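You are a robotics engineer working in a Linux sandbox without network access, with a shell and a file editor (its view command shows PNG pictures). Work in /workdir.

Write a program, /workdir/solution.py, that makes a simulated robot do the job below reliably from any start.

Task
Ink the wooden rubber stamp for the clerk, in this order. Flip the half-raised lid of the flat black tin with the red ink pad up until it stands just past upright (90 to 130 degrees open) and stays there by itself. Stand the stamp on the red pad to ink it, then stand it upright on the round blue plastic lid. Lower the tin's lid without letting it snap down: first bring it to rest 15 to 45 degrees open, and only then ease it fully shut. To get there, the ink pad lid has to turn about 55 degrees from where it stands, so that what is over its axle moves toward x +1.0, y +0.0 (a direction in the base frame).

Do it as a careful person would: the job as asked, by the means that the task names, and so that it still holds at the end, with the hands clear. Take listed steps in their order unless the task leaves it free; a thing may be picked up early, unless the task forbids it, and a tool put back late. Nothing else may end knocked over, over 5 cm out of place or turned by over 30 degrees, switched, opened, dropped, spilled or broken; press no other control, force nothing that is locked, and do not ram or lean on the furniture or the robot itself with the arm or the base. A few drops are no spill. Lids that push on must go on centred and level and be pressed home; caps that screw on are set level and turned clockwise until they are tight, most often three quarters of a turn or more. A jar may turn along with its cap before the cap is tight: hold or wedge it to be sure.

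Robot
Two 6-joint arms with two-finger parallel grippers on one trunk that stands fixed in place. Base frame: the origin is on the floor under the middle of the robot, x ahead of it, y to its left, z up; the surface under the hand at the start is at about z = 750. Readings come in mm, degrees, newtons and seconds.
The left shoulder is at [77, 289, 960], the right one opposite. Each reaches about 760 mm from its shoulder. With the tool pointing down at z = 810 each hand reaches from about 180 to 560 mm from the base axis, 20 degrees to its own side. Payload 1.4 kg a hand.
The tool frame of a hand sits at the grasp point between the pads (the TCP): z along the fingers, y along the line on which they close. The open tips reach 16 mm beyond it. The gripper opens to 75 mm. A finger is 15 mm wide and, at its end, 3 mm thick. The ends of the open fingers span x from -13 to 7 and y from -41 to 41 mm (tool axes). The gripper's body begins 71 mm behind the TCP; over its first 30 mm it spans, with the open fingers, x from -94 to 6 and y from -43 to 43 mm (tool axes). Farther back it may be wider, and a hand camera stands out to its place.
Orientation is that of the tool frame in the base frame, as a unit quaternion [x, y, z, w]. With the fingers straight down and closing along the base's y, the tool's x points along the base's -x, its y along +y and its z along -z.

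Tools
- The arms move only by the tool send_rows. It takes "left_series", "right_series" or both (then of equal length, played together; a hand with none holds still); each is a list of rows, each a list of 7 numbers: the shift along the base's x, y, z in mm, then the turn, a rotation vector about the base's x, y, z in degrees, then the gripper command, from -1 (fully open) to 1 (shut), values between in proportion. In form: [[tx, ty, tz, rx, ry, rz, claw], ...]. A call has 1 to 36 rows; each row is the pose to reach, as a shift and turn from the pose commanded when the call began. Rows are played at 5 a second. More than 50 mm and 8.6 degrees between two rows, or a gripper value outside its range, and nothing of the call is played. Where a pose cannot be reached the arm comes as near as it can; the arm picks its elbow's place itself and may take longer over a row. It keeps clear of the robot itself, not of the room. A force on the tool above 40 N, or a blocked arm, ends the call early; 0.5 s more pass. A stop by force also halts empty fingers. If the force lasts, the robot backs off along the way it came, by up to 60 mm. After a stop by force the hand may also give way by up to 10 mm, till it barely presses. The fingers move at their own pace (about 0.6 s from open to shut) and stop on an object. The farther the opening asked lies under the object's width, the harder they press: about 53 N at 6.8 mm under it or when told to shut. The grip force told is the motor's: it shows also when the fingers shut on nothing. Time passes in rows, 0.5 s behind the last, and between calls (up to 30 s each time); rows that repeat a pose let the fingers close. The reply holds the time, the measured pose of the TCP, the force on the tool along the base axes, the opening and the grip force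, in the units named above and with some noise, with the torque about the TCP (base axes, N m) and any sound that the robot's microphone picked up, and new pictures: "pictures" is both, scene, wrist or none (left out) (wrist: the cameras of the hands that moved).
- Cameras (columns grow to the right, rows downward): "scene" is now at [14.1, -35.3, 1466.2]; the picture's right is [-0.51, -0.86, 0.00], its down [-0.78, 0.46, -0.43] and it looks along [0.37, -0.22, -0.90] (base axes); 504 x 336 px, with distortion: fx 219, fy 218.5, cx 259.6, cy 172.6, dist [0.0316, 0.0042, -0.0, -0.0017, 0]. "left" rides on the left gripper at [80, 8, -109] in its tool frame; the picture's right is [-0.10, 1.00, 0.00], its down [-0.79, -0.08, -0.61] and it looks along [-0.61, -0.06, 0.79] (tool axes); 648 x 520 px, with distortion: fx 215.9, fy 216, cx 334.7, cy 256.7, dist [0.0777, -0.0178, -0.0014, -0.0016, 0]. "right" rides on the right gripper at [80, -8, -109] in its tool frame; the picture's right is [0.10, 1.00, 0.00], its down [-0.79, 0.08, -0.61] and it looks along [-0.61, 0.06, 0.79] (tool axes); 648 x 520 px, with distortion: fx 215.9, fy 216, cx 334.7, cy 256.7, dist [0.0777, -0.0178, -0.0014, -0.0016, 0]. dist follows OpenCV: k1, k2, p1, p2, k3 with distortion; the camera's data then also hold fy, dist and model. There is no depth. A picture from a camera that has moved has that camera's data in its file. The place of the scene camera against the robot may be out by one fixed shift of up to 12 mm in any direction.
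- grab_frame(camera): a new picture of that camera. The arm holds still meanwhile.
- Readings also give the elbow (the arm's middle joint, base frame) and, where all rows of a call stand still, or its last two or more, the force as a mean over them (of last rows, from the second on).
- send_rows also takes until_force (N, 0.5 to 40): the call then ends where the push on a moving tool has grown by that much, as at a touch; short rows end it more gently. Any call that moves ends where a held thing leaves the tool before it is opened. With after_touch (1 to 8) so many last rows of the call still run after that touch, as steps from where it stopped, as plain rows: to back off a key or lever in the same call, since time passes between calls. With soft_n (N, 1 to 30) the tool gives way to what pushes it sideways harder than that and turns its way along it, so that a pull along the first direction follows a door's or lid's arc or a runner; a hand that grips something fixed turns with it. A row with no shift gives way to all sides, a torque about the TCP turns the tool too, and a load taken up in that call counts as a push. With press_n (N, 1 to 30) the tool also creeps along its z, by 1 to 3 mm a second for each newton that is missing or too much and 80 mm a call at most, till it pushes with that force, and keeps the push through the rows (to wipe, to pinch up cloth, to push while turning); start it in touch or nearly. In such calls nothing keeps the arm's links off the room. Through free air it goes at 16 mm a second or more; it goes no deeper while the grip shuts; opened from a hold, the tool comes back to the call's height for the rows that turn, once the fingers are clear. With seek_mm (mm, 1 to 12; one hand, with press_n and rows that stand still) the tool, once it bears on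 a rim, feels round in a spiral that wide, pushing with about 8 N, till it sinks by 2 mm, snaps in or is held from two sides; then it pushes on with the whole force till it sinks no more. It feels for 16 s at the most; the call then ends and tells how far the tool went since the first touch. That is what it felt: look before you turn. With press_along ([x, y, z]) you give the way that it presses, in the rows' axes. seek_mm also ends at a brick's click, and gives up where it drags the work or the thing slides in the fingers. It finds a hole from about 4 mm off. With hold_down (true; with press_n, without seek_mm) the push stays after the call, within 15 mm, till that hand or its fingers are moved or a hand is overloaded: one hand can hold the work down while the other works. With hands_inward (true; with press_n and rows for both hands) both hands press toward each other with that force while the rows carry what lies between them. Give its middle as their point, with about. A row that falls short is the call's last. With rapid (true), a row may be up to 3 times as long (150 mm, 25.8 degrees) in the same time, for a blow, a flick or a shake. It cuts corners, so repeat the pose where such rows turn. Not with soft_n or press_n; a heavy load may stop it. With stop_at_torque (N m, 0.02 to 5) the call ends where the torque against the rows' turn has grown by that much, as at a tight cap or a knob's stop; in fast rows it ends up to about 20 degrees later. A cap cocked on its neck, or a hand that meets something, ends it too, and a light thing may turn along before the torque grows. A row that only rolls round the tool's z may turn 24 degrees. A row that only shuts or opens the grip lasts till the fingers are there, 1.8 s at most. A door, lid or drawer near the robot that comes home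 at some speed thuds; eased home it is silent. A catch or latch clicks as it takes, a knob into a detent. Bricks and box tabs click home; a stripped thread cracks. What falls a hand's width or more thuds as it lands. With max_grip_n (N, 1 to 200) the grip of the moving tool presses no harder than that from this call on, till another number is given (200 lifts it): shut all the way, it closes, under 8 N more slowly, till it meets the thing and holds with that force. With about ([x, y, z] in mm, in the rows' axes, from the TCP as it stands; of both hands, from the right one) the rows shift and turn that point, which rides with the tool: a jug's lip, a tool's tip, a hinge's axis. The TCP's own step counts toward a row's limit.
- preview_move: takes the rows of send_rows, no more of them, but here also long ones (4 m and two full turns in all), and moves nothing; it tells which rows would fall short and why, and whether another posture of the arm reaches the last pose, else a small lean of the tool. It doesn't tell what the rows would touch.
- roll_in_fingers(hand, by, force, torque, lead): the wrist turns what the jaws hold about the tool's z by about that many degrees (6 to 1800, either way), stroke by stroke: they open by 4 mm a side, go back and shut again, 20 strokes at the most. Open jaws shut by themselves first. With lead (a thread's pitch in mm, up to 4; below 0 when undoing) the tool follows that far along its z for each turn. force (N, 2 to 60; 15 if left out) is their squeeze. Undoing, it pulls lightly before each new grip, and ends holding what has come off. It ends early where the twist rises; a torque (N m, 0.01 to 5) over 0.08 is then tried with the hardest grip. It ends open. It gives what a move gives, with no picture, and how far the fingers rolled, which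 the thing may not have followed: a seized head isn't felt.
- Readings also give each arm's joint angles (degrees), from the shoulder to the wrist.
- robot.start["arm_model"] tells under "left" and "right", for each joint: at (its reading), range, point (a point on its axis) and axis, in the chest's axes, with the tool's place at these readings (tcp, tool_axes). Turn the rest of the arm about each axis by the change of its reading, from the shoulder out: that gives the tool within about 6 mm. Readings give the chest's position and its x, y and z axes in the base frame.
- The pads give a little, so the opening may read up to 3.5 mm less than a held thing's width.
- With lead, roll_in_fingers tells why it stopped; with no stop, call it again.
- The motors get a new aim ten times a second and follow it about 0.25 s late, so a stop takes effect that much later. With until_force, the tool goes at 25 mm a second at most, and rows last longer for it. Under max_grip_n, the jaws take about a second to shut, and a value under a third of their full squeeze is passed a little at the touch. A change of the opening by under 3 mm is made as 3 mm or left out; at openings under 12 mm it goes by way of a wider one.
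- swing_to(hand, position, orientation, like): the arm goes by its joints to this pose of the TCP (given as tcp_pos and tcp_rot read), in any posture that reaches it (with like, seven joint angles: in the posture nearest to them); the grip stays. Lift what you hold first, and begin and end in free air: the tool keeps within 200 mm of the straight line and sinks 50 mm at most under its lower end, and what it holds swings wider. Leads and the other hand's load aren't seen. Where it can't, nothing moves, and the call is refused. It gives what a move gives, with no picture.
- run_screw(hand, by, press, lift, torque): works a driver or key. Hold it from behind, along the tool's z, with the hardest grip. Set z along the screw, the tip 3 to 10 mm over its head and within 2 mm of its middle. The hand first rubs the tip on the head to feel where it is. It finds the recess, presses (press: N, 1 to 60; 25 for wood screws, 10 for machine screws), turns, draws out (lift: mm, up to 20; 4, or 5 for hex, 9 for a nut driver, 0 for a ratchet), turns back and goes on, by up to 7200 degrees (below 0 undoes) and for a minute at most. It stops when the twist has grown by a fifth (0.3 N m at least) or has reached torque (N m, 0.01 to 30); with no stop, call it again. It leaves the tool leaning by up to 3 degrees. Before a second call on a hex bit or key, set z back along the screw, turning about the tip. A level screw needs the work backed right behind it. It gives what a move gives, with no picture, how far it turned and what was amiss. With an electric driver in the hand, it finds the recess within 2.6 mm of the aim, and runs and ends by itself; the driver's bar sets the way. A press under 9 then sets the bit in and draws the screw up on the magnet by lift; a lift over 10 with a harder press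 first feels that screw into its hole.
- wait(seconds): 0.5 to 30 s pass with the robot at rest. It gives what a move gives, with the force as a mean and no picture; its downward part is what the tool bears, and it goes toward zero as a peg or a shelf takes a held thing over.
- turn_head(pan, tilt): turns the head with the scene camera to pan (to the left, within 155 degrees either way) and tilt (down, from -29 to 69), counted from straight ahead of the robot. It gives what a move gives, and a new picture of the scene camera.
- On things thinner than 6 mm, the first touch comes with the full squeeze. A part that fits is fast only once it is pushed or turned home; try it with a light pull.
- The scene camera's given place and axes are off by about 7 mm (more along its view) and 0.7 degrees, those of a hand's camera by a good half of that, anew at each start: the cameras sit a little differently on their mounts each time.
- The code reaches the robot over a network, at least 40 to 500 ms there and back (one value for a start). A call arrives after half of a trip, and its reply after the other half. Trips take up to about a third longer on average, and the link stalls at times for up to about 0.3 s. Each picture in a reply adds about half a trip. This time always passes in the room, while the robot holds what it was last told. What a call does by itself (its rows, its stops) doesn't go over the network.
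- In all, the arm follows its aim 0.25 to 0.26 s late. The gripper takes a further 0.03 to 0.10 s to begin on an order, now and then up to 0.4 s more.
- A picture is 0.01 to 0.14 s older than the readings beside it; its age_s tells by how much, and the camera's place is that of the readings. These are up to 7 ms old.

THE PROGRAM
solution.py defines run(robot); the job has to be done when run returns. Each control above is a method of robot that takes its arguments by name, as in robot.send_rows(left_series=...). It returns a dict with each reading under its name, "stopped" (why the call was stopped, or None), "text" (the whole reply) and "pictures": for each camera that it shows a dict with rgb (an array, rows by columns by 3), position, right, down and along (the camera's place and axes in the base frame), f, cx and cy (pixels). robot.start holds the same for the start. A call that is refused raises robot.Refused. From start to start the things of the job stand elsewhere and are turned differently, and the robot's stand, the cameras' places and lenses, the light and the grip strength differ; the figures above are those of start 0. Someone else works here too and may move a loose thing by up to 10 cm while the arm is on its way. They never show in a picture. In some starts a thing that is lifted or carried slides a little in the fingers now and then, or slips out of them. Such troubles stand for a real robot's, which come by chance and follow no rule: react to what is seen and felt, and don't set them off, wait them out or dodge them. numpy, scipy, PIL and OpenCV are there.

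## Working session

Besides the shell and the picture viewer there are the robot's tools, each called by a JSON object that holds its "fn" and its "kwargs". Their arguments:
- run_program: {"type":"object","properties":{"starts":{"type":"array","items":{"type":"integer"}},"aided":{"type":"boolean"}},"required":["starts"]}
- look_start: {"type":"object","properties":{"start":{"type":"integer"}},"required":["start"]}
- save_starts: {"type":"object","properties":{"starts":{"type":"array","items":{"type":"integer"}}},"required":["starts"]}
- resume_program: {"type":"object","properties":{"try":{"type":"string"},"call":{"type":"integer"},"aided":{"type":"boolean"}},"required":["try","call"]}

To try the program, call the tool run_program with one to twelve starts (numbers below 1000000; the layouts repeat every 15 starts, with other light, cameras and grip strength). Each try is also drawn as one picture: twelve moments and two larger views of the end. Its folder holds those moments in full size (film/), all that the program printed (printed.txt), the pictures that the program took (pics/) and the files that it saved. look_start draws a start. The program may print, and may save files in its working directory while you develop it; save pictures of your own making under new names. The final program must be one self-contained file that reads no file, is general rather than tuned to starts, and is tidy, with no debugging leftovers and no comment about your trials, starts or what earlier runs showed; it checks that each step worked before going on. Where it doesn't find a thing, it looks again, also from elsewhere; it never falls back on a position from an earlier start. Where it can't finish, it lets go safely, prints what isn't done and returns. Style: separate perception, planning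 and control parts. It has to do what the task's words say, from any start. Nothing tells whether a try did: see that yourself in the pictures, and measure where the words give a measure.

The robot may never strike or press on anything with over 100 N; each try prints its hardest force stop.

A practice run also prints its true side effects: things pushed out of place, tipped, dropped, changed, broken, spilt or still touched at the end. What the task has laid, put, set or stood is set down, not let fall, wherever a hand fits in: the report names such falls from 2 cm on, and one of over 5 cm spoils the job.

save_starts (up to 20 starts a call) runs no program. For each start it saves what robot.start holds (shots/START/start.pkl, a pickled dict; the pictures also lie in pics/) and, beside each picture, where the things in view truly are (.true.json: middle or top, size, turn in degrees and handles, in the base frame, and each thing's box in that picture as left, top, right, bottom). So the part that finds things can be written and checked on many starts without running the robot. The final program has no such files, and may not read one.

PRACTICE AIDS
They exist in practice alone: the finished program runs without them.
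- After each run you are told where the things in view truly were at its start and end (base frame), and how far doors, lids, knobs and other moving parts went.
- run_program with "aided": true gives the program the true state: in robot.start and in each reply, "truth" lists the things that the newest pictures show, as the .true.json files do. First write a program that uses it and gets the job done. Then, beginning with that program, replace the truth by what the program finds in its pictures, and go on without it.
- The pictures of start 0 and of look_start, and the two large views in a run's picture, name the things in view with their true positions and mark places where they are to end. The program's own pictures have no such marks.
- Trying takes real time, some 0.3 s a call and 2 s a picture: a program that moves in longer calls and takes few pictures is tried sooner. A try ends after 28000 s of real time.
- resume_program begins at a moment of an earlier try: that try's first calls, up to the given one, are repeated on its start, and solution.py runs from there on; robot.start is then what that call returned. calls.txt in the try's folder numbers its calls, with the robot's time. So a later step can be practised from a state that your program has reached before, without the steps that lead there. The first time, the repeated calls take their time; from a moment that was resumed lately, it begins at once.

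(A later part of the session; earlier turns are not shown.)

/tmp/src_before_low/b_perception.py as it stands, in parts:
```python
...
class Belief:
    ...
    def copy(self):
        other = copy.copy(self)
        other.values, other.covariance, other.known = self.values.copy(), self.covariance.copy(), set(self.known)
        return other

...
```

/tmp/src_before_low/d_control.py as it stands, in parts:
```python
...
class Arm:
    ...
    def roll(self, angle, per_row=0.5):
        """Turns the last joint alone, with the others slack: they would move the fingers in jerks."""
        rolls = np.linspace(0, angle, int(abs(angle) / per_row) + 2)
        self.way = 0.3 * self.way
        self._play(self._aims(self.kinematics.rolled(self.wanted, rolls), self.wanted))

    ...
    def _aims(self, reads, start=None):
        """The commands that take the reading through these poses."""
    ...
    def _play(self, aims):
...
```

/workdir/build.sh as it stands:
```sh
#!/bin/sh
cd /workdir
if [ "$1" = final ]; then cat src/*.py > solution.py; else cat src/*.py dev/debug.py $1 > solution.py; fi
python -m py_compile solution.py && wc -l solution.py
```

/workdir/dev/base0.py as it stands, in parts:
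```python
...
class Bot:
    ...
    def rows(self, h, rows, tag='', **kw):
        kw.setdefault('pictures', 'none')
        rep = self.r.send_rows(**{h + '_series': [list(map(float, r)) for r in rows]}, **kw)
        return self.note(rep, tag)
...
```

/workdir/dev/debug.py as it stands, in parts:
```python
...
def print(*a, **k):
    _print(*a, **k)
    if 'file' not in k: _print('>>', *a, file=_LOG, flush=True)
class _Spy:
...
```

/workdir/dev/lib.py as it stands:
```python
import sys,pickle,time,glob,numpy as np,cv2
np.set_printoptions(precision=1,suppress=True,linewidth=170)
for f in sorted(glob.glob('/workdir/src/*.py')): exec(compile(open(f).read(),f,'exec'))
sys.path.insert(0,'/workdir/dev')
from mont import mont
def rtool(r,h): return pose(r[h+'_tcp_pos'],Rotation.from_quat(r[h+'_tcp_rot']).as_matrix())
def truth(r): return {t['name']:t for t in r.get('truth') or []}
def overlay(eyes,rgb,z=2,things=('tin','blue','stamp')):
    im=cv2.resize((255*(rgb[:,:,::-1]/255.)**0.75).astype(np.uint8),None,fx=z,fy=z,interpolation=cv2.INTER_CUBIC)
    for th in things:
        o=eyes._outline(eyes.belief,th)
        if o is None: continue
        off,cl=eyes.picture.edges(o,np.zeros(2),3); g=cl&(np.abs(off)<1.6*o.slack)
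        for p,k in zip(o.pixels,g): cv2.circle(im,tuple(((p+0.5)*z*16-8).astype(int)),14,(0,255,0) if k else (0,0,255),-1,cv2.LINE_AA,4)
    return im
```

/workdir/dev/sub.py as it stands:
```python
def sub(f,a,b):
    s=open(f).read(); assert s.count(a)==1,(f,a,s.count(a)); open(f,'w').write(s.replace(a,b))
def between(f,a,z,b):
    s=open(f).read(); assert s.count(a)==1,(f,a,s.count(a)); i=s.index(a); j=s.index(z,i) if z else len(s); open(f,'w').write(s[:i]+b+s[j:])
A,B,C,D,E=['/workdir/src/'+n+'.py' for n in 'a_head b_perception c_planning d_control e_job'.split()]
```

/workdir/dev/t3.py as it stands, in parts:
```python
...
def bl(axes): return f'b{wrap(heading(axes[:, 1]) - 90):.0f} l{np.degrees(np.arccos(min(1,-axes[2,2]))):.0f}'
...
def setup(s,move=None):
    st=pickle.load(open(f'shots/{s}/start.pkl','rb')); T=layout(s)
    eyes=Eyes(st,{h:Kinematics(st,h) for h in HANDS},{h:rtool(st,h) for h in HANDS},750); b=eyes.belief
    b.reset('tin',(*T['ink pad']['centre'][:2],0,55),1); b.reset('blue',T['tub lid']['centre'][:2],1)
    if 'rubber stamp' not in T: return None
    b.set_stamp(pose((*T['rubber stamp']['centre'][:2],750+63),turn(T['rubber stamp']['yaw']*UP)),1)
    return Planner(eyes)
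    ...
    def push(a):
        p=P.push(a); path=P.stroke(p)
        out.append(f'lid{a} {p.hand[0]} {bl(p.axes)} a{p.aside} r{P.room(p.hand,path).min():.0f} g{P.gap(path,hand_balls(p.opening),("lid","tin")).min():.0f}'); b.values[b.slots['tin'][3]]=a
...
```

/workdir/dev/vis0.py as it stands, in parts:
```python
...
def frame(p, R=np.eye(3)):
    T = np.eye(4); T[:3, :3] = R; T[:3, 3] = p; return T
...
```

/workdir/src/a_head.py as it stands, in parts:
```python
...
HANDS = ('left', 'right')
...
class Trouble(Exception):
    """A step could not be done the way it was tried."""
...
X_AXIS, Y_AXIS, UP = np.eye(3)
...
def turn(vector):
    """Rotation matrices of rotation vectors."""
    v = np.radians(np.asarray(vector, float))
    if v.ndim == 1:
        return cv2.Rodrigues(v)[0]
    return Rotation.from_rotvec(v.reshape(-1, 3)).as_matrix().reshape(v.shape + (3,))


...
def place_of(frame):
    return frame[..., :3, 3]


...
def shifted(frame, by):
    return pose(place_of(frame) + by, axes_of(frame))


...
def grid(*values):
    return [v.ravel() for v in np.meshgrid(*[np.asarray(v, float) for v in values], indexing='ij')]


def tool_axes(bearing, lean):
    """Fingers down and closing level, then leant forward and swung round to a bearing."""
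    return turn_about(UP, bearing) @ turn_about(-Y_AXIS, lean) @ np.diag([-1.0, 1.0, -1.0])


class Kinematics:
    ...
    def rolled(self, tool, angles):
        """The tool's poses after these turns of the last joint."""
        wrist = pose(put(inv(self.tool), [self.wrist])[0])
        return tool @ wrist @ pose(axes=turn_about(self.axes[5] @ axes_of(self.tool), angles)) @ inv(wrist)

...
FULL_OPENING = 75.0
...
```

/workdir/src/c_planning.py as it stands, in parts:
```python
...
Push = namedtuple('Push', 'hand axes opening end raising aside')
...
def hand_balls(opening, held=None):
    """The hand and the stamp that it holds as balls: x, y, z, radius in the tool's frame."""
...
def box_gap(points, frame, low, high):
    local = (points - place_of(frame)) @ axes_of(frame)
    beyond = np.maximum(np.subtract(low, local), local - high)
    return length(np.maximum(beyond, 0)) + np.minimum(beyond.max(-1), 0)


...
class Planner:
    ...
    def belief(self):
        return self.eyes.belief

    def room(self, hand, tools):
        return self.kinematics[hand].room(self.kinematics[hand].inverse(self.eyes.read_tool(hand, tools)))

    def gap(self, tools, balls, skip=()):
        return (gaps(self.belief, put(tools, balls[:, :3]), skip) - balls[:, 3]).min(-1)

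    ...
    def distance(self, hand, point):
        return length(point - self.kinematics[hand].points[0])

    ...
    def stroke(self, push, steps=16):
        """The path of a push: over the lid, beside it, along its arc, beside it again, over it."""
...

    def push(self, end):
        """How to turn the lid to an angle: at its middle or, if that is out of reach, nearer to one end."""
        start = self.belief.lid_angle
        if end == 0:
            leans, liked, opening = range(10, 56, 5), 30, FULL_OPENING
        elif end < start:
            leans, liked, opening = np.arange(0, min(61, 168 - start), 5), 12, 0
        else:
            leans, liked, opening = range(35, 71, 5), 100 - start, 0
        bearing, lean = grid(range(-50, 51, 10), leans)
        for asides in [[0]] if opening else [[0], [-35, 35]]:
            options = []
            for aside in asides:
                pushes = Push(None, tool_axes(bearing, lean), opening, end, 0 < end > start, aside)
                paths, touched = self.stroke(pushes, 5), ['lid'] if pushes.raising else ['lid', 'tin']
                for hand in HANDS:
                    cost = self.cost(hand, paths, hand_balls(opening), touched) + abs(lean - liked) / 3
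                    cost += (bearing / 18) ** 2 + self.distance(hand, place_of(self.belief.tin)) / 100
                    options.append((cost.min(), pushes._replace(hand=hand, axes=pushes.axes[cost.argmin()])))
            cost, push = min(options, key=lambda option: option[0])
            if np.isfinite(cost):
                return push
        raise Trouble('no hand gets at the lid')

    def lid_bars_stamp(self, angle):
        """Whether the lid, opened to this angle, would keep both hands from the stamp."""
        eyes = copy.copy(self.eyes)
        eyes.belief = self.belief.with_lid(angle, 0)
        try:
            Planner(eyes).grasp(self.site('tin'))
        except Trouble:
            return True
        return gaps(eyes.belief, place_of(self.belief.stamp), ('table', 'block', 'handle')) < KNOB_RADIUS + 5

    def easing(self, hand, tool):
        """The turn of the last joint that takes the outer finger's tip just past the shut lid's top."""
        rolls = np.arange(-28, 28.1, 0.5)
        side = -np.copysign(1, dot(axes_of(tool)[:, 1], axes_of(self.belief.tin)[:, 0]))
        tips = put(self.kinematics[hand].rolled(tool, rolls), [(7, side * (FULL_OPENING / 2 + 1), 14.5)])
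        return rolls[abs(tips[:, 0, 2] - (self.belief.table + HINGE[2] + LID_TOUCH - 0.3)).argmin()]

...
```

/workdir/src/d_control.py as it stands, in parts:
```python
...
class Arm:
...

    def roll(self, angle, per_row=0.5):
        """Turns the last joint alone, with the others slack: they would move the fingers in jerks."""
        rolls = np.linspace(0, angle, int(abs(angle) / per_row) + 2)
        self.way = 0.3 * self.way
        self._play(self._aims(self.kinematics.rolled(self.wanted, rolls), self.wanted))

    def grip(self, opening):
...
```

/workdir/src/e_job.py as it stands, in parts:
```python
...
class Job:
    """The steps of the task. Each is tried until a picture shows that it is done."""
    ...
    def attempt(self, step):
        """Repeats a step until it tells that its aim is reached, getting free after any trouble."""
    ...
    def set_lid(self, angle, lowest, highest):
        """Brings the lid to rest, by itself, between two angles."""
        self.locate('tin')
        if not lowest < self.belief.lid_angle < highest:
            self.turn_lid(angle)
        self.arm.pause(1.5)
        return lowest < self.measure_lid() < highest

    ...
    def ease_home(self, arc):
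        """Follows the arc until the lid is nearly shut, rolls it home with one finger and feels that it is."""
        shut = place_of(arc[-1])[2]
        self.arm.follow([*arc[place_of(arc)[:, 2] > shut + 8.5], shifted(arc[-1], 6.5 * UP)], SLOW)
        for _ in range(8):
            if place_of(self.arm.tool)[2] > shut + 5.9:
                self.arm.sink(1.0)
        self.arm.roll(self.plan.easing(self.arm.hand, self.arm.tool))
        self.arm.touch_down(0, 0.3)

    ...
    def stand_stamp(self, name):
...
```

{"fn": "run_program", "kwargs": {"starts": [63,71], "aided": true}}

```text
start 63: the program ran to its end; ended at 702 s after 277 calls; force stops 0; side effects: none; picture: runs/032_start63/film.png
truly, at the start (base frame, mm): ink pad lid middle [441.0, 100.0, 796.0], turned to 54.9 degrees (shut 0.0, open 180.0); rubber stamp middle [460.0, -16.0, 789.0], turned 158.0 degrees; ink pad middle [420.0, 100.0, 757.0], turned -90.0 degrees; tub lid middle [350.0, -100.0, 755.0], turned -90.0 degrees; stiff large envelope middle [522.0, 351.0, 820.0], turned -82.0 degrees; stiff large envelope middle [524.0, 350.0, 821.0], turned -82.0 degrees; stiff large envelope middle [523.0, 355.0, 824.0], turned -82.0 degrees; large envelope middle [523.0, 357.0, 826.0], its own corners [[354.0, 434.0, 826.0], [389.0, 228.0, 826.0], [691.0, 279.0, 826.0], [656.0, 485.0, 826.0]], 100% lying open; stiff large envelope middle [521.0, 356.0, 823.0], turned -82.0 degrees; stiff large envelope middle [520.0, 354.0, 819.0], turned -82.0 degrees; stiff large envelope middle [521.0, 352.0, 817.0], turned -82.0 degrees; stiff large envelope middle [521.0, 352.0, 816.0], turned -82.0 degrees; large envelope middle [529.0, 355.0, 827.0], its own corners [[361.0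, 433.0, 829.0], [396.0, 227.0, 827.0], [697.0, 277.0, 829.0], [663.0, 483.0, 826.0]], 100% lying open; stiff large envelope middle [521.0, 357.0, 815.0], turned -82.0 degrees; stiff large envelope middle [521.0, 356.0, 813.0], turned -82.0 degrees; stiff large envelope middle [517.0, 363.0, 809.0], turned -82.0 degrees
truly, at the end (base frame, mm): ink pad lid middle [441.0, 100.0, 796.0], turned to 54.9 degrees (shut 0.0, open 180.0); rubber stamp middle [460.0, -16.0, 789.0], turned 158.0 degrees; ink pad middle [420.0, 100.0, 757.0], turned -90.0 degrees; tub lid middle [350.0, -100.0, 755.0], turned -90.0 degrees; stiff large envelope middle [524.0, 350.0, 821.0], turned -82.0 degrees; stiff large envelope middle [522.0, 351.0, 820.0], turned -82.0 degrees; stiff large envelope middle [521.0, 352.0, 816.0], turned -82.0 degrees; stiff large envelope middle [520.0, 354.0, 819.0], turned -82.0 degrees; stiff large envelope middle [523.0, 355.0, 824.0], turned -82.0 degrees; stiff large envelope middle [521.0, 356.0, 823.0], turned -82.0 degrees; large envelope middle [523.0, 357.0, 826.0], its own corners [[354.0, 434.0, 826.0], [389.0, 228.0, 826.0], [691.0, 279.0, 826.0], [656.0, 485.0, 826.0]], 100% lying open; large envelope middle [529.0, 355.0, 827.0], its own corners [[361.0, 433.0, 829.0], [396.0, 227.0, 827.0], [697.0, 277.0, 829.0], [663.0, 483.0, 826.0]], 100% lying open; stiff large envelope middle [521.0, 356.0, 813.0], turned -82.0 degrees; stiff large envelope middle [521.0, 357.0, 815.0], turned -82.0 degrees; stiff large envelope middle [514.0, 360.0, 797.0], turned -84.0 degrees; stiff large envelope middle [513.0, 360.0, 796.0], turned -84.0 degrees
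truly, parts that move: ink pad lid turns from 0 (shut) to 180 (open) degrees: 54.9 at the start, 54.9 to 54.9 on the way, 54.9 at the end; desk drawer slides from 0 (shut) to 320 (open) mm: 21 at the start, 21 to 21 on the way, 21 at the end
0.3 down after first -2.1 net [-0.1 -0.   0.3 -1.   0.6  0.3  0.2]
[[-2, 4, 2, -6, -1, 2], [-2, -3, 4, -3, 0, 3], [3, 1, 0, 0, 0, -2], [-11, -2, 1, 2, -1, 1], [0, 7, -3, 4, -4, 1], [4, -6, 3, 1, -1, 1], [2, -2, 1, 0, 2, -1]]
0 down after first -1.8 net [ 0.5  0.5  1.3  0.4 -0.3  0.   0.2]
[[-7, 8, 2, 0, 1, 0], [9, -1, 1, -2, 1, -4], [13, 0, 0, 0, 3, -3], [-5, 10, 0, 3, -4, 1], [-3, 0, 3, 0, -1, -2], [-5, 5, 5, -3, -7, 5], [0, 0, 1, 0, -2, 3]]
up.3 down after first -0.7 net [0.8 0.5 1.2 1.4 1.7 1.3 1.2]
[[1, 2, 2, -1, 2, 1], [0, 1, 2, -1, 2, 1], [0, 10, -4, -2, 5, 3], [5, 2, 3, 1, 1, 3], [5, 3, 5, 2, 2, 1], [8, 0, 3, 0, 6, -3], [6, 1, 2, 1, 1, 0]]
up.6 down after first -1.3 net [0.7 2.2 3.3 3.6 1.9 2.  1.8]
[[5, 1, 1, -1, 2, -1], [8, 2, 8, 0, 0, 4], [11, 4, 2, 15, -1, 3], [19, 0, 2, 18, -5, 2], [7, 9, 3, 6, -9, 3], [13, -2, 5, 0, 4, 0], [2, 7, 2, 1, 5, 0]]

start 71: the program ran to its end; ended at 616 s after 277 calls; force stops 0; side effects: none; picture: runs/032_start71/film.png
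truly, at the start (base frame, mm): ink pad lid middle [541.0, 50.0, 796.0], turned to 54.9 degrees (shut 0.0, open 180.0); rubber stamp middle [643.0, -62.0, 789.0], turned -43.0 degrees; ink pad middle [520.0, 50.0, 757.0], turned -90.0 degrees; tub lid middle [450.0, -150.0, 755.0], turned -90.0 degrees; stiff large envelope middle [622.0, 301.0, 820.0], turned -82.0 degrees; stiff large envelope middle [620.0, 304.0, 819.0], turned -82.0 degrees; stiff large envelope middle [621.0, 306.0, 823.0], turned -82.0 degrees; stiff large envelope middle [623.0, 305.0, 824.0], turned -82.0 degrees; large envelope middle [623.0, 307.0, 826.0], its own corners [[454.0, 384.0, 826.0], [489.0, 178.0, 826.0], [791.0, 229.0, 826.0], [756.0, 435.0, 826.0]], 100% lying open; stiff large envelope middle [624.0, 300.0, 821.0], turned -82.0 degrees; stiff large envelope middle [621.0, 302.0, 817.0], turned -82.0 degrees; stiff large envelope middle [621.0, 302.0, 816.0], turned -82.0 degrees; stiff large envelope middle [621.0, 307.0, 815.0], turned -82.0 degrees; stiff large envelope middle [621.0, 306.0, 813.0], turned -82.0 degrees; stiff large envelope middle [617.0, 313.0, 809.0], turned -82.0 degrees; stiff large envelope middle [616.0, 314.0, 808.0], turned -82.0 degrees
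truly, at the end (base frame, mm): ink pad lid middle [541.0, 50.0, 796.0], turned to 54.9 degrees (shut 0.0, open 180.0); rubber stamp middle [643.0, -62.0, 789.0], turned -43.0 degrees; ink pad middle [520.0, 50.0, 757.0], turned -90.0 degrees; tub lid middle [450.0, -150.0, 755.0], turned -90.0 degrees; stiff large envelope middle [622.0, 301.0, 820.0], turned -82.0 degrees; stiff large envelope middle [624.0, 300.0, 821.0], turned -82.0 degrees; stiff large envelope middle [621.0, 302.0, 817.0], turned -82.0 degrees; stiff large envelope middle [621.0, 302.0, 816.0], turned -82.0 degrees; stiff large envelope middle [620.0, 304.0, 819.0], turned -82.0 degrees; stiff large envelope middle [623.0, 305.0, 824.0], turned -82.0 degrees; stiff large envelope middle [621.0, 306.0, 823.0], turned -82.0 degrees; large envelope middle [623.0, 307.0, 826.0], its own corners [[454.0, 384.0, 826.0], [489.0, 178.0, 826.0], [791.0, 229.0, 826.0], [756.0, 435.0, 826.0]], 100% lying open; stiff large envelope middle [621.0, 306.0, 813.0], turned -82.0 degrees; stiff large envelope middle [621.0, 307.0, 815.0], turned -82.0 degrees; stiff large envelope middle [614.0, 310.0, 797.0], turned -84.0 degrees; large envelope middle [629.0, 305.0, 827.0], its own corners [[461.0, 383.0, 829.0], [496.0, 177.0, 827.0], [797.0, 227.0, 829.0], [763.0, 433.0, 826.0]], 100% lying open
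truly, parts that move: ink pad lid turns from 0 (shut) to 180 (open) degrees: 54.9 at the start, 54.9 to 54.9 on the way, 54.9 at the end; desk drawer slides from 0 (shut) to 320 (open) mm: 21 at the start, 21 to 21 on the way, 21 at the end
0.3 down after first -3.1 net [-0.8 -0.5  0.4 -0.3 -0.3  0.1  0.4]
[[-4, 4, -7, 1, -1, -1], [-4, 1, -6, 6, 2, -3], [2, 0, 2, 2, -3, 2], [-7, 3, -1, 1, 1, -1], [1, -9, 3, 1, 2, -3], [5, -3, 2, -4, 1, -1], [-1, -1, 4, 3, 1, -2]]
0 down after first -1.5 net [-0.3  0.8  1.4 -0.   1.5 -0.1  0. ]
[[-4, 0, 1, -2, 2, 0], [6, -1, -1, 3, -3, 3], [12, -2, 2, 0, 1, 2], [-4, 3, 0, -2, 2, 0], [2, -1, 2, 1, 2, 9], [1, -1, -1, -2, 0, 1], [-5, 4, -6, 9, -5, 4]]
up.3 down after first -0.8 net [0.4 1.5 0.7 2.4 2.6 0.7 1.8]
[[7, -6, 1, 0, 2, 0], [6, 3, 0, -2, 1, 6], [0, 3, 1, 0, 1, 2], [1, 7, 1, 11, 3, 2], [6, 10, 4, 2, 2, 2], [3, 2, -1, 2, -1, 2], [1, 6, 1, -2, 3, 9]]
up.6 down after first -0.3 net [2.5 3.  3.7 1.5 3.3 1.6 2.6]
[[8, 1, 11, 1, 4, 0], [20, 8, -1, -1, 5, -2], [6, 15, 6, 11, -2, 2], [6, 2, 2, -1, 5, 1], [12, 9, 5, 1, 1, 6], [10, 5, 0, -1, 4, -1], [13, 5, 4, -1, 1, 4]]
```

```bash
cd /workdir; python - <<'EOF'
exec(open('dev/sub.py').read())
sub(D,'''        """Turns the last joint alone, with the others slack: they would move the fingers in jerks."""
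        rolls = np.linspace(0, angle, int(abs(angle) / per_row) + 2)
        self.way = 0.3 * self.way
        self._play(self._aims(self.kinematics.rolled(self.wanted, rolls), self.wanted))
''','''        """Turns the last joint alone. The others slip in jerks, so they are left pulling slightly upwards."""
        rolls = np.linspace(0, angle, int(abs(angle) / per_row) + 2)
        self.way[:5] = 0, -0.3, -0.3, -0.3, 0
        self._play(self._aims(self.kinematics.rolled(self.read, rolls)))
''')
sub(E,'''        self.arm.roll(self.plan.easing(self.arm.hand, self.arm.tool))
''','''        for share in (0.5, 1.0):
            self.arm.roll(share * self.plan.easing(self.arm.hand, self.arm.tool))
''')
sub(C,"LID_TOUCH - 0.3)","LID_TOUCH - 0.7)")
EOF
cat > dev/t12.py <<'EOF'
src=open('/workdir/dev/t3.py').read().split("if __name__")[0]; exec(src)
rng=np.random.default_rng(0); base={s:setup(s) for s in range(15)}; rows=[]
for k in range(600):
    s=k%15; P=copy.copy(base[s]); P.eyes=copy.copy(P.eyes); b=P.eyes.belief=base[s].belief.copy()
    d=turn(rng.uniform(0,360)*UP)@X_AXIS*rng.uniform(50,100); b.values[b.slots['tin'][:3]]+=(*d[:2],rng.uniform(-10,10)); b.values[b.slots['tin'][3]]=31
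    if box_gap(place_of(b.blue)[None]+5*UP,b.tin,(-37,-55,0),(38,55,14)).min()<62: continue
    b.stand_stamp(place_of(b.blue),rng.uniform(0,180),1)
    try: p=P.push(0)
    except Trouble: print('trouble',k); continue
    t=shifted(P.stroke(p)[-3],5*UP); T=P.kinematics[p.hand].rolled(t,np.array([-35.,0,35]))
    g=P.gap(T,hand_balls(75),('lid','tin','table')); g2=P.gap(T,hand_balls(75),('lid','tin')); rows.append((g.min(),g2.min(),P.room(p.hand,T).min(),k,p.hand,bl(p.axes),g,b['tin'][:2]-b['blue']))
for j in range(3):
    rows.sort(key=lambda r:r[j]); print(len(rows))
    for r in rows[:6]: print(np.array(r[:3]),*r[3:])
EOF
timeout 500 python dev/t12.py
```

```text
585
[-7.8 -7.8 40.4] 213 left b0 l30 [28.1 55.1 -7.8] [104.8 111.2]
[-5.4 -5.4 44.4] 219 left b0 l30 [28.9 52.1 -5.4] [ 99.1 113.1]
[-4.4 -4.4 30. ] 34 right b0 l30 [-4.4 61.2 43.3] [103.8 126. ]
[-2.9 -2.9 48.9] 1 left b0 l30 [17.5 53.9 -2.9] [107.  111.8]
[ 0.4  0.4 36.5] 574 right b0 l30 [ 0.4 47.4 46. ] [ 79.9 122.3]
[ 3.6  3.6 35.5] 415 left b0 l30 [44.1 55.3  3.6] [ 84. 129.]
585
[-7.8 -7.8 40.4] 213 left b0 l30 [28.1 55.1 -7.8] [104.8 111.2]
[-5.4 -5.4 44.4] 219 left b0 l30 [28.9 52.1 -5.4] [ 99.1 113.1]
[-4.4 -4.4 30. ] 34 right b0 l30 [-4.4 61.2 43.3] [103.8 126. ]
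[-2.9 -2.9 48.9] 1 left b0 l30 [17.5 53.9 -2.9] [107.  111.8]
[ 0.4  0.4 36.5] 574 right b0 l30 [ 0.4 47.4 46. ] [ 79.9 122.3]
[ 3.6  3.6 35.5] 415 left b0 l30 [44.1 55.3  3.6] [ 84. 129.]
585
[11.6 11.6 28.2] 206 right b0 l35 [11.6 63.2 38.5] [119.  147.3]
[32.3 20.3 28.4] 375 left b0 l30 [32.3 59.7 51.8] [ -6.7 174.3]
[18.3 18.3 28.6] 581 right b0 l30 [34.9 54.2 18.3] [ 85.6 149.1]
[13.1 13.1 28.8] 304 left b0 l30 [13.1 52.2 41.9] [128.  221.4]
[12.3 12.3 28.9] 127 right b0 l30 [26.  59.2 12.3] [138.7 131.4]
[25.4 20.3 28.9] 180 left b0 l30 [25.4 57.  48.3] [-26.7 185.4]
```

```bash
cd /workdir; python - <<'EOF'
exec(open('dev/sub.py').read())
s=open(C).read()
a=s.index("    def push(self, end):"); b=s.index("    def lid_bars_stamp(")
s=s[:a]+'''    def push(self, end):
        """How to turn the lid to an angle: at its middle or, if that is out of reach, nearer to one end."""
        for asides in ([0], [-35, 35]) if end else ([0],):
            cost, push = min((self._push(hand, end, aside) for hand in HANDS for aside in asides),
                             key=lambda option: option[0])
            if np.isfinite(cost):
                return push
        raise Trouble('no hand gets at the lid')

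    def _push(self, hand, end, aside):
        """The best push of a hand, with its cost. Its axes are in the tin's frame."""
        start = self.belief.lid_angle
        if end == 0:
            leans, liked, opening = range(10, 56, 5), 30, FULL_OPENING
        elif end < start:
            leans, liked, opening = np.arange(0, min(61, 168 - start), 5), 12, 0
        else:
            leans, liked, opening = range(35, 71, 5), 100 - start, 0
        bearing, lean = grid(range(-50, 51, 10), leans)
        pushes = Push(hand, tool_axes(bearing, lean), opening, end, 0 < end > start, aside)
        paths = self.stroke(pushes, 5)
        if end == 0:
            paths = np.concatenate([paths, self.kinematics[hand].rolled(shifted(paths[:, [-3]], 6 * UP), (-35, 35))], 1)
        cost = self.cost(hand, paths, hand_balls(opening), ['lid'] if pushes.raising else ['lid', 'tin'])
        cost += abs(lean - liked) / 3 + (bearing / 18) ** 2 + self.distance(hand, place_of(self.belief.tin)) / 100
        return cost.min(), pushes._replace(axes=pushes.axes[cost.argmin()])

'''+s[b:]
open(C,'w').write(s)
EOF
export OMP_NUM_THREADS=1 OPENBLAS_NUM_THREADS=1; timeout 500 python dev/t3.py | grep -o "^[0-9]* \|lid[0-9]* [lr] b[-0-9]* l[0-9]* a[-0-9]*\|TROUBLE.*" | tr '\n' ' ' & timeout 500 python dev/t12.py; wait
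```

```text
585
[ 9.6  9.6 45.1] 219 left b-10 l30 [ 9.6 54.8 11. ] [ 99.1 113.1]
[10.4 10.4 37.3] 252 right b0 l30 [23.2 53.2 10.4] [105.1 133.9]
[10.5 10.5 31.5] 221 right b0 l40 [29.3 54.5 10.5] [118.8 140.9]
[10.8 10.8 41.7] 393 left b0 l30 [10.8 32.7 29.9] [ 59.9 112.9]
[10.9 10.9 38.8] 395 left b0 l30 [10.9 35.7 15.3] [ 80.4 105.3]
[11.1 11.1 31.9] 34 right b-10 l35 [11.1 64.4 22.6] [103.8 126. ]
585
[ 9.6  9.6 45.1] 219 left b-10 l30 [ 9.6 54.8 11. ] [ 99.1 113.1]
[10.4 10.4 37.3] 252 right b0 l30 [23.2 53.2 10.4] [105.1 133.9]
[10.5 10.5 31.5] 221 right b0 l40 [29.3 54.5 10.5] [118.8 140.9]
[10.8 10.8 41.7] 393 left b0 l30 [10.8 32.7 29.9] [ 59.9 112.9]
[10.9 10.9 38.8] 395 left b0 l30 [10.9 35.7 15.3] [ 80.4 105.3]
[11.1 11.1 31.9] 34 right b-10 l35 [11.1 64.4 22.6] [103.8 126. ]
585
[14.5 14.5 25.8] 356 right b10 l40 [14.5 64.1 33.1] [144.9 137.8]
[12.1 12.1 26.3] 4 right b10 l35 [12.1 60.2 32. ] [120.3 141.6]
[22.1 18.3 26.9] 431 right b10 l40 [22.1 71.  33.6] [133.7 144.3]
[32.1 18.3 27.4] 349 left b10 l40 [32.1 56.5 49.1] [140.8 186.7]
[33.  18.3 27.5] 424 left b10 l40 [33.  65.5 56.4] [165.8 217.9]
[30.  19.2 27.9] 266 left b0 l35 [30.  59.5 48.8] [121.9 180.2]
0  lid105 l b0 l45 a0 lid30 l b0 l20 a0 lid0 l b10 l30 a0 1  lid105 l b0 l45 a0 lid30 l b0 l15 a0 lid0 l b10 l30 a0 2  lid105 l b0 l45 a0 lid30 l b0 l20 a0 lid0 l b10 l30 a0 3  lid105 l b0 l45 a0 lid30 l b0 l15 a0 lid0 l b10 l30 a0 4  lid105 l b0 l45 a0 lid30 l b-10 l40 a0 lid0 l b10 l30 a0 5  lid105 l b0 l45 a0 lid30 l b0 l30 a0 lid0 l b10 l30 a0 6  lid105 l b0 l45 a0 lid30 l b0 l25 a0 lid0 l b10 l30 a0 7  lid105 l b0 l45 a0 lid30 l b-10 l30 a0 lid0 l b10 l30 a0 8  lid105 l b0 l45 a0 lid30 l b0 l15 a0 lid0 l b10 l30 a0 9  lid105 l b0 l45 a0 lid30 l b0 l20 a0 lid0 l b10 l30 a0 10  lid105 l b0 l45 a0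 lid30 l b0 l15 a0 lid0 l b10 l30 a0 11  lid105 l b0 l45 a0 lid30 l b-10 l40 a0 lid0 l b10 l30 a0 12  lid105 l b0 l45 a0 lid30 l b-10 l30 a0 lid0 l b10 l30 a0 13  lid105 l b0 l45 a0 lid30 l b0 l20 a0 lid0 l b10 l30 a0 14  lid105 l b0 l45 a0 lid30 l b0 l30 a0 lid0 l b10 l30 a0 
```

```bash
cd /workdir; python - <<'EOF'
exec(open('dev/sub.py').read())
sub(C,'''        paths = self.stroke(pushes, 5)
        if end == 0:
            paths = np.concatenate([paths, self.kinematics[hand].rolled(shifted(paths[:, [-3]], 6 * UP), (-35, 35))], 1)
        cost = self.cost(hand, paths, hand_balls(opening), ['lid'] if pushes.raising else ['lid', 'tin'])
''','''        paths, balls = self.stroke(pushes, 5), hand_balls(opening)
        cost = self.cost(hand, paths, balls, ['lid'] if pushes.raising else ['lid', 'tin'])
        if end == 0:
            eased = self.kinematics[hand].rolled(shifted(paths[:, [-3]], 5 * UP), (-35, 35))
            cost += self.cost(hand, eased, balls, ('lid', 'tin', 'table'))
''')
EOF
export OMP_NUM_THREADS=1 OPENBLAS_NUM_THREADS=1; timeout 500 python dev/t3.py | grep -o "^[0-9]* \|lid0 [lr] b[-0-9]* l[0-9]*\|TROUBLE.*" | tr '\n' ' ' & timeout 500 python dev/t12.py | head -5; wait
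cat > dev/sab6.py <<'EOF'

# short job for closing statistics: survey, lower, shut
def run(robot):
    spy = _Spy(robot); _SPY.append(spy)
    try:
        job = Job(spy)
        print([job.attempt(s) for s in (job.survey, lambda: job.set_lid(31, 17, 42), job.shut_lid)])
        print('THUD' if any('thud' in c[2]['text'] for c in _CALLS) else 'silent')
    except Exception:
        print(_tb.format_exc())
    finally:
        _pickle.dump((robot.start, _CALLS, [(n, h, o, b.__dict__) for n, h, o, b in _SEES]), open('log.pkl', 'wb'))
EOF
./build.sh dev/sab6.py
```

```text
585
[ 9.6  9.6 45.1] 219 left b-10 l30 [ 9.6 54.8 11. ] [ 99.1 113.1]
[10.4 10.4 37.3] 252 right b0 l30 [23.2 53.2 10.4] [105.1 133.9]
[10.5 10.5 31.5] 221 right b0 l40 [29.3 54.5 10.5] [118.8 140.9]
[10.8 10.8 41.7] 393 left b0 l30 [10.8 32.7 29.9] [ 59.9 112.9]
0  lid0 l b10 l30 1  lid0 l b10 l30 2  lid0 l b10 l30 3  lid0 l b10 l30 4  lid0 l b10 l30 5  lid0 l b10 l30 6  lid0 l b10 l30 7  lid0 l b10 l30 8  lid0 l b10 l30 9  lid0 l b10 l30 10  lid0 l b10 l30 11  lid0 l b10 l30 12  lid0 l b10 l30 13  lid0 l b10 l30 14  lid0 l b10 l30 1762 solution.py
```

```bash
cd /workdir; python - <<'EOF'
exec(open('dev/sub.py').read())
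sub(C,"range(10, 56, 5), 30, FULL_OPENING","range(10, 56, 5), 40, FULL_OPENING")
sub(D,"def roll(self, angle, per_row=0.5):","def roll(self, angle, per_row=0.4):")
EOF
cat > /tmp/q8.py <<'EOF'
src=open('/workdir/dev/t3.py').read().split("if __name__")[0]; exec(src)
for s in (0,4,5,12):
    P=setup(s); b=P.belief; b.values[b.slots['tin'][3]]=31; b.picked_at=(place_of(b.stamp),); b.stand_stamp(place_of(b.blue),90,1)
    p=P.push(0); t=shifted(P.stroke(p)[-3],5*UP); T=P.kinematics[p.hand].rolled(t,np.array([-35.,0,35]))
    print(s,p.hand,bl(p.axes),P.gap(T,hand_balls(75),('lid','tin','table')),P.gap(T,hand_balls(75),('lid','tin','table','clutter')),P.gap(T,hand_balls(75)[-3:],('lid','tin')),P.gap(P.stroke(p),hand_balls(75),('lid','tin')).min())
EOF
python /tmp/q8.py
```

```text
0 left b10 l40 [31.7 52.3 45.7] [122.1 104.1  66.3] [31.7 40.6 55. ] 22.09999999999991
4 left b10 l40 [31.7 52.3 45.7] [122.  104.1  66.3] [31.7 40.6 55.1] 22.09999999999991
5 left b10 l40 [31.7 52.3 45.7] [122.  104.1  66.3] [31.7 40.6 55.1] 22.09999999999991
12 left b10 l40 [31.8 52.3 45.7] [122.  104.1  66.3] [31.8 40.6 55. ] 22.09999999999991
```

```bash
cd /workdir; ./build.sh dev/sab6.py
```

```text
1762 solution.py
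```

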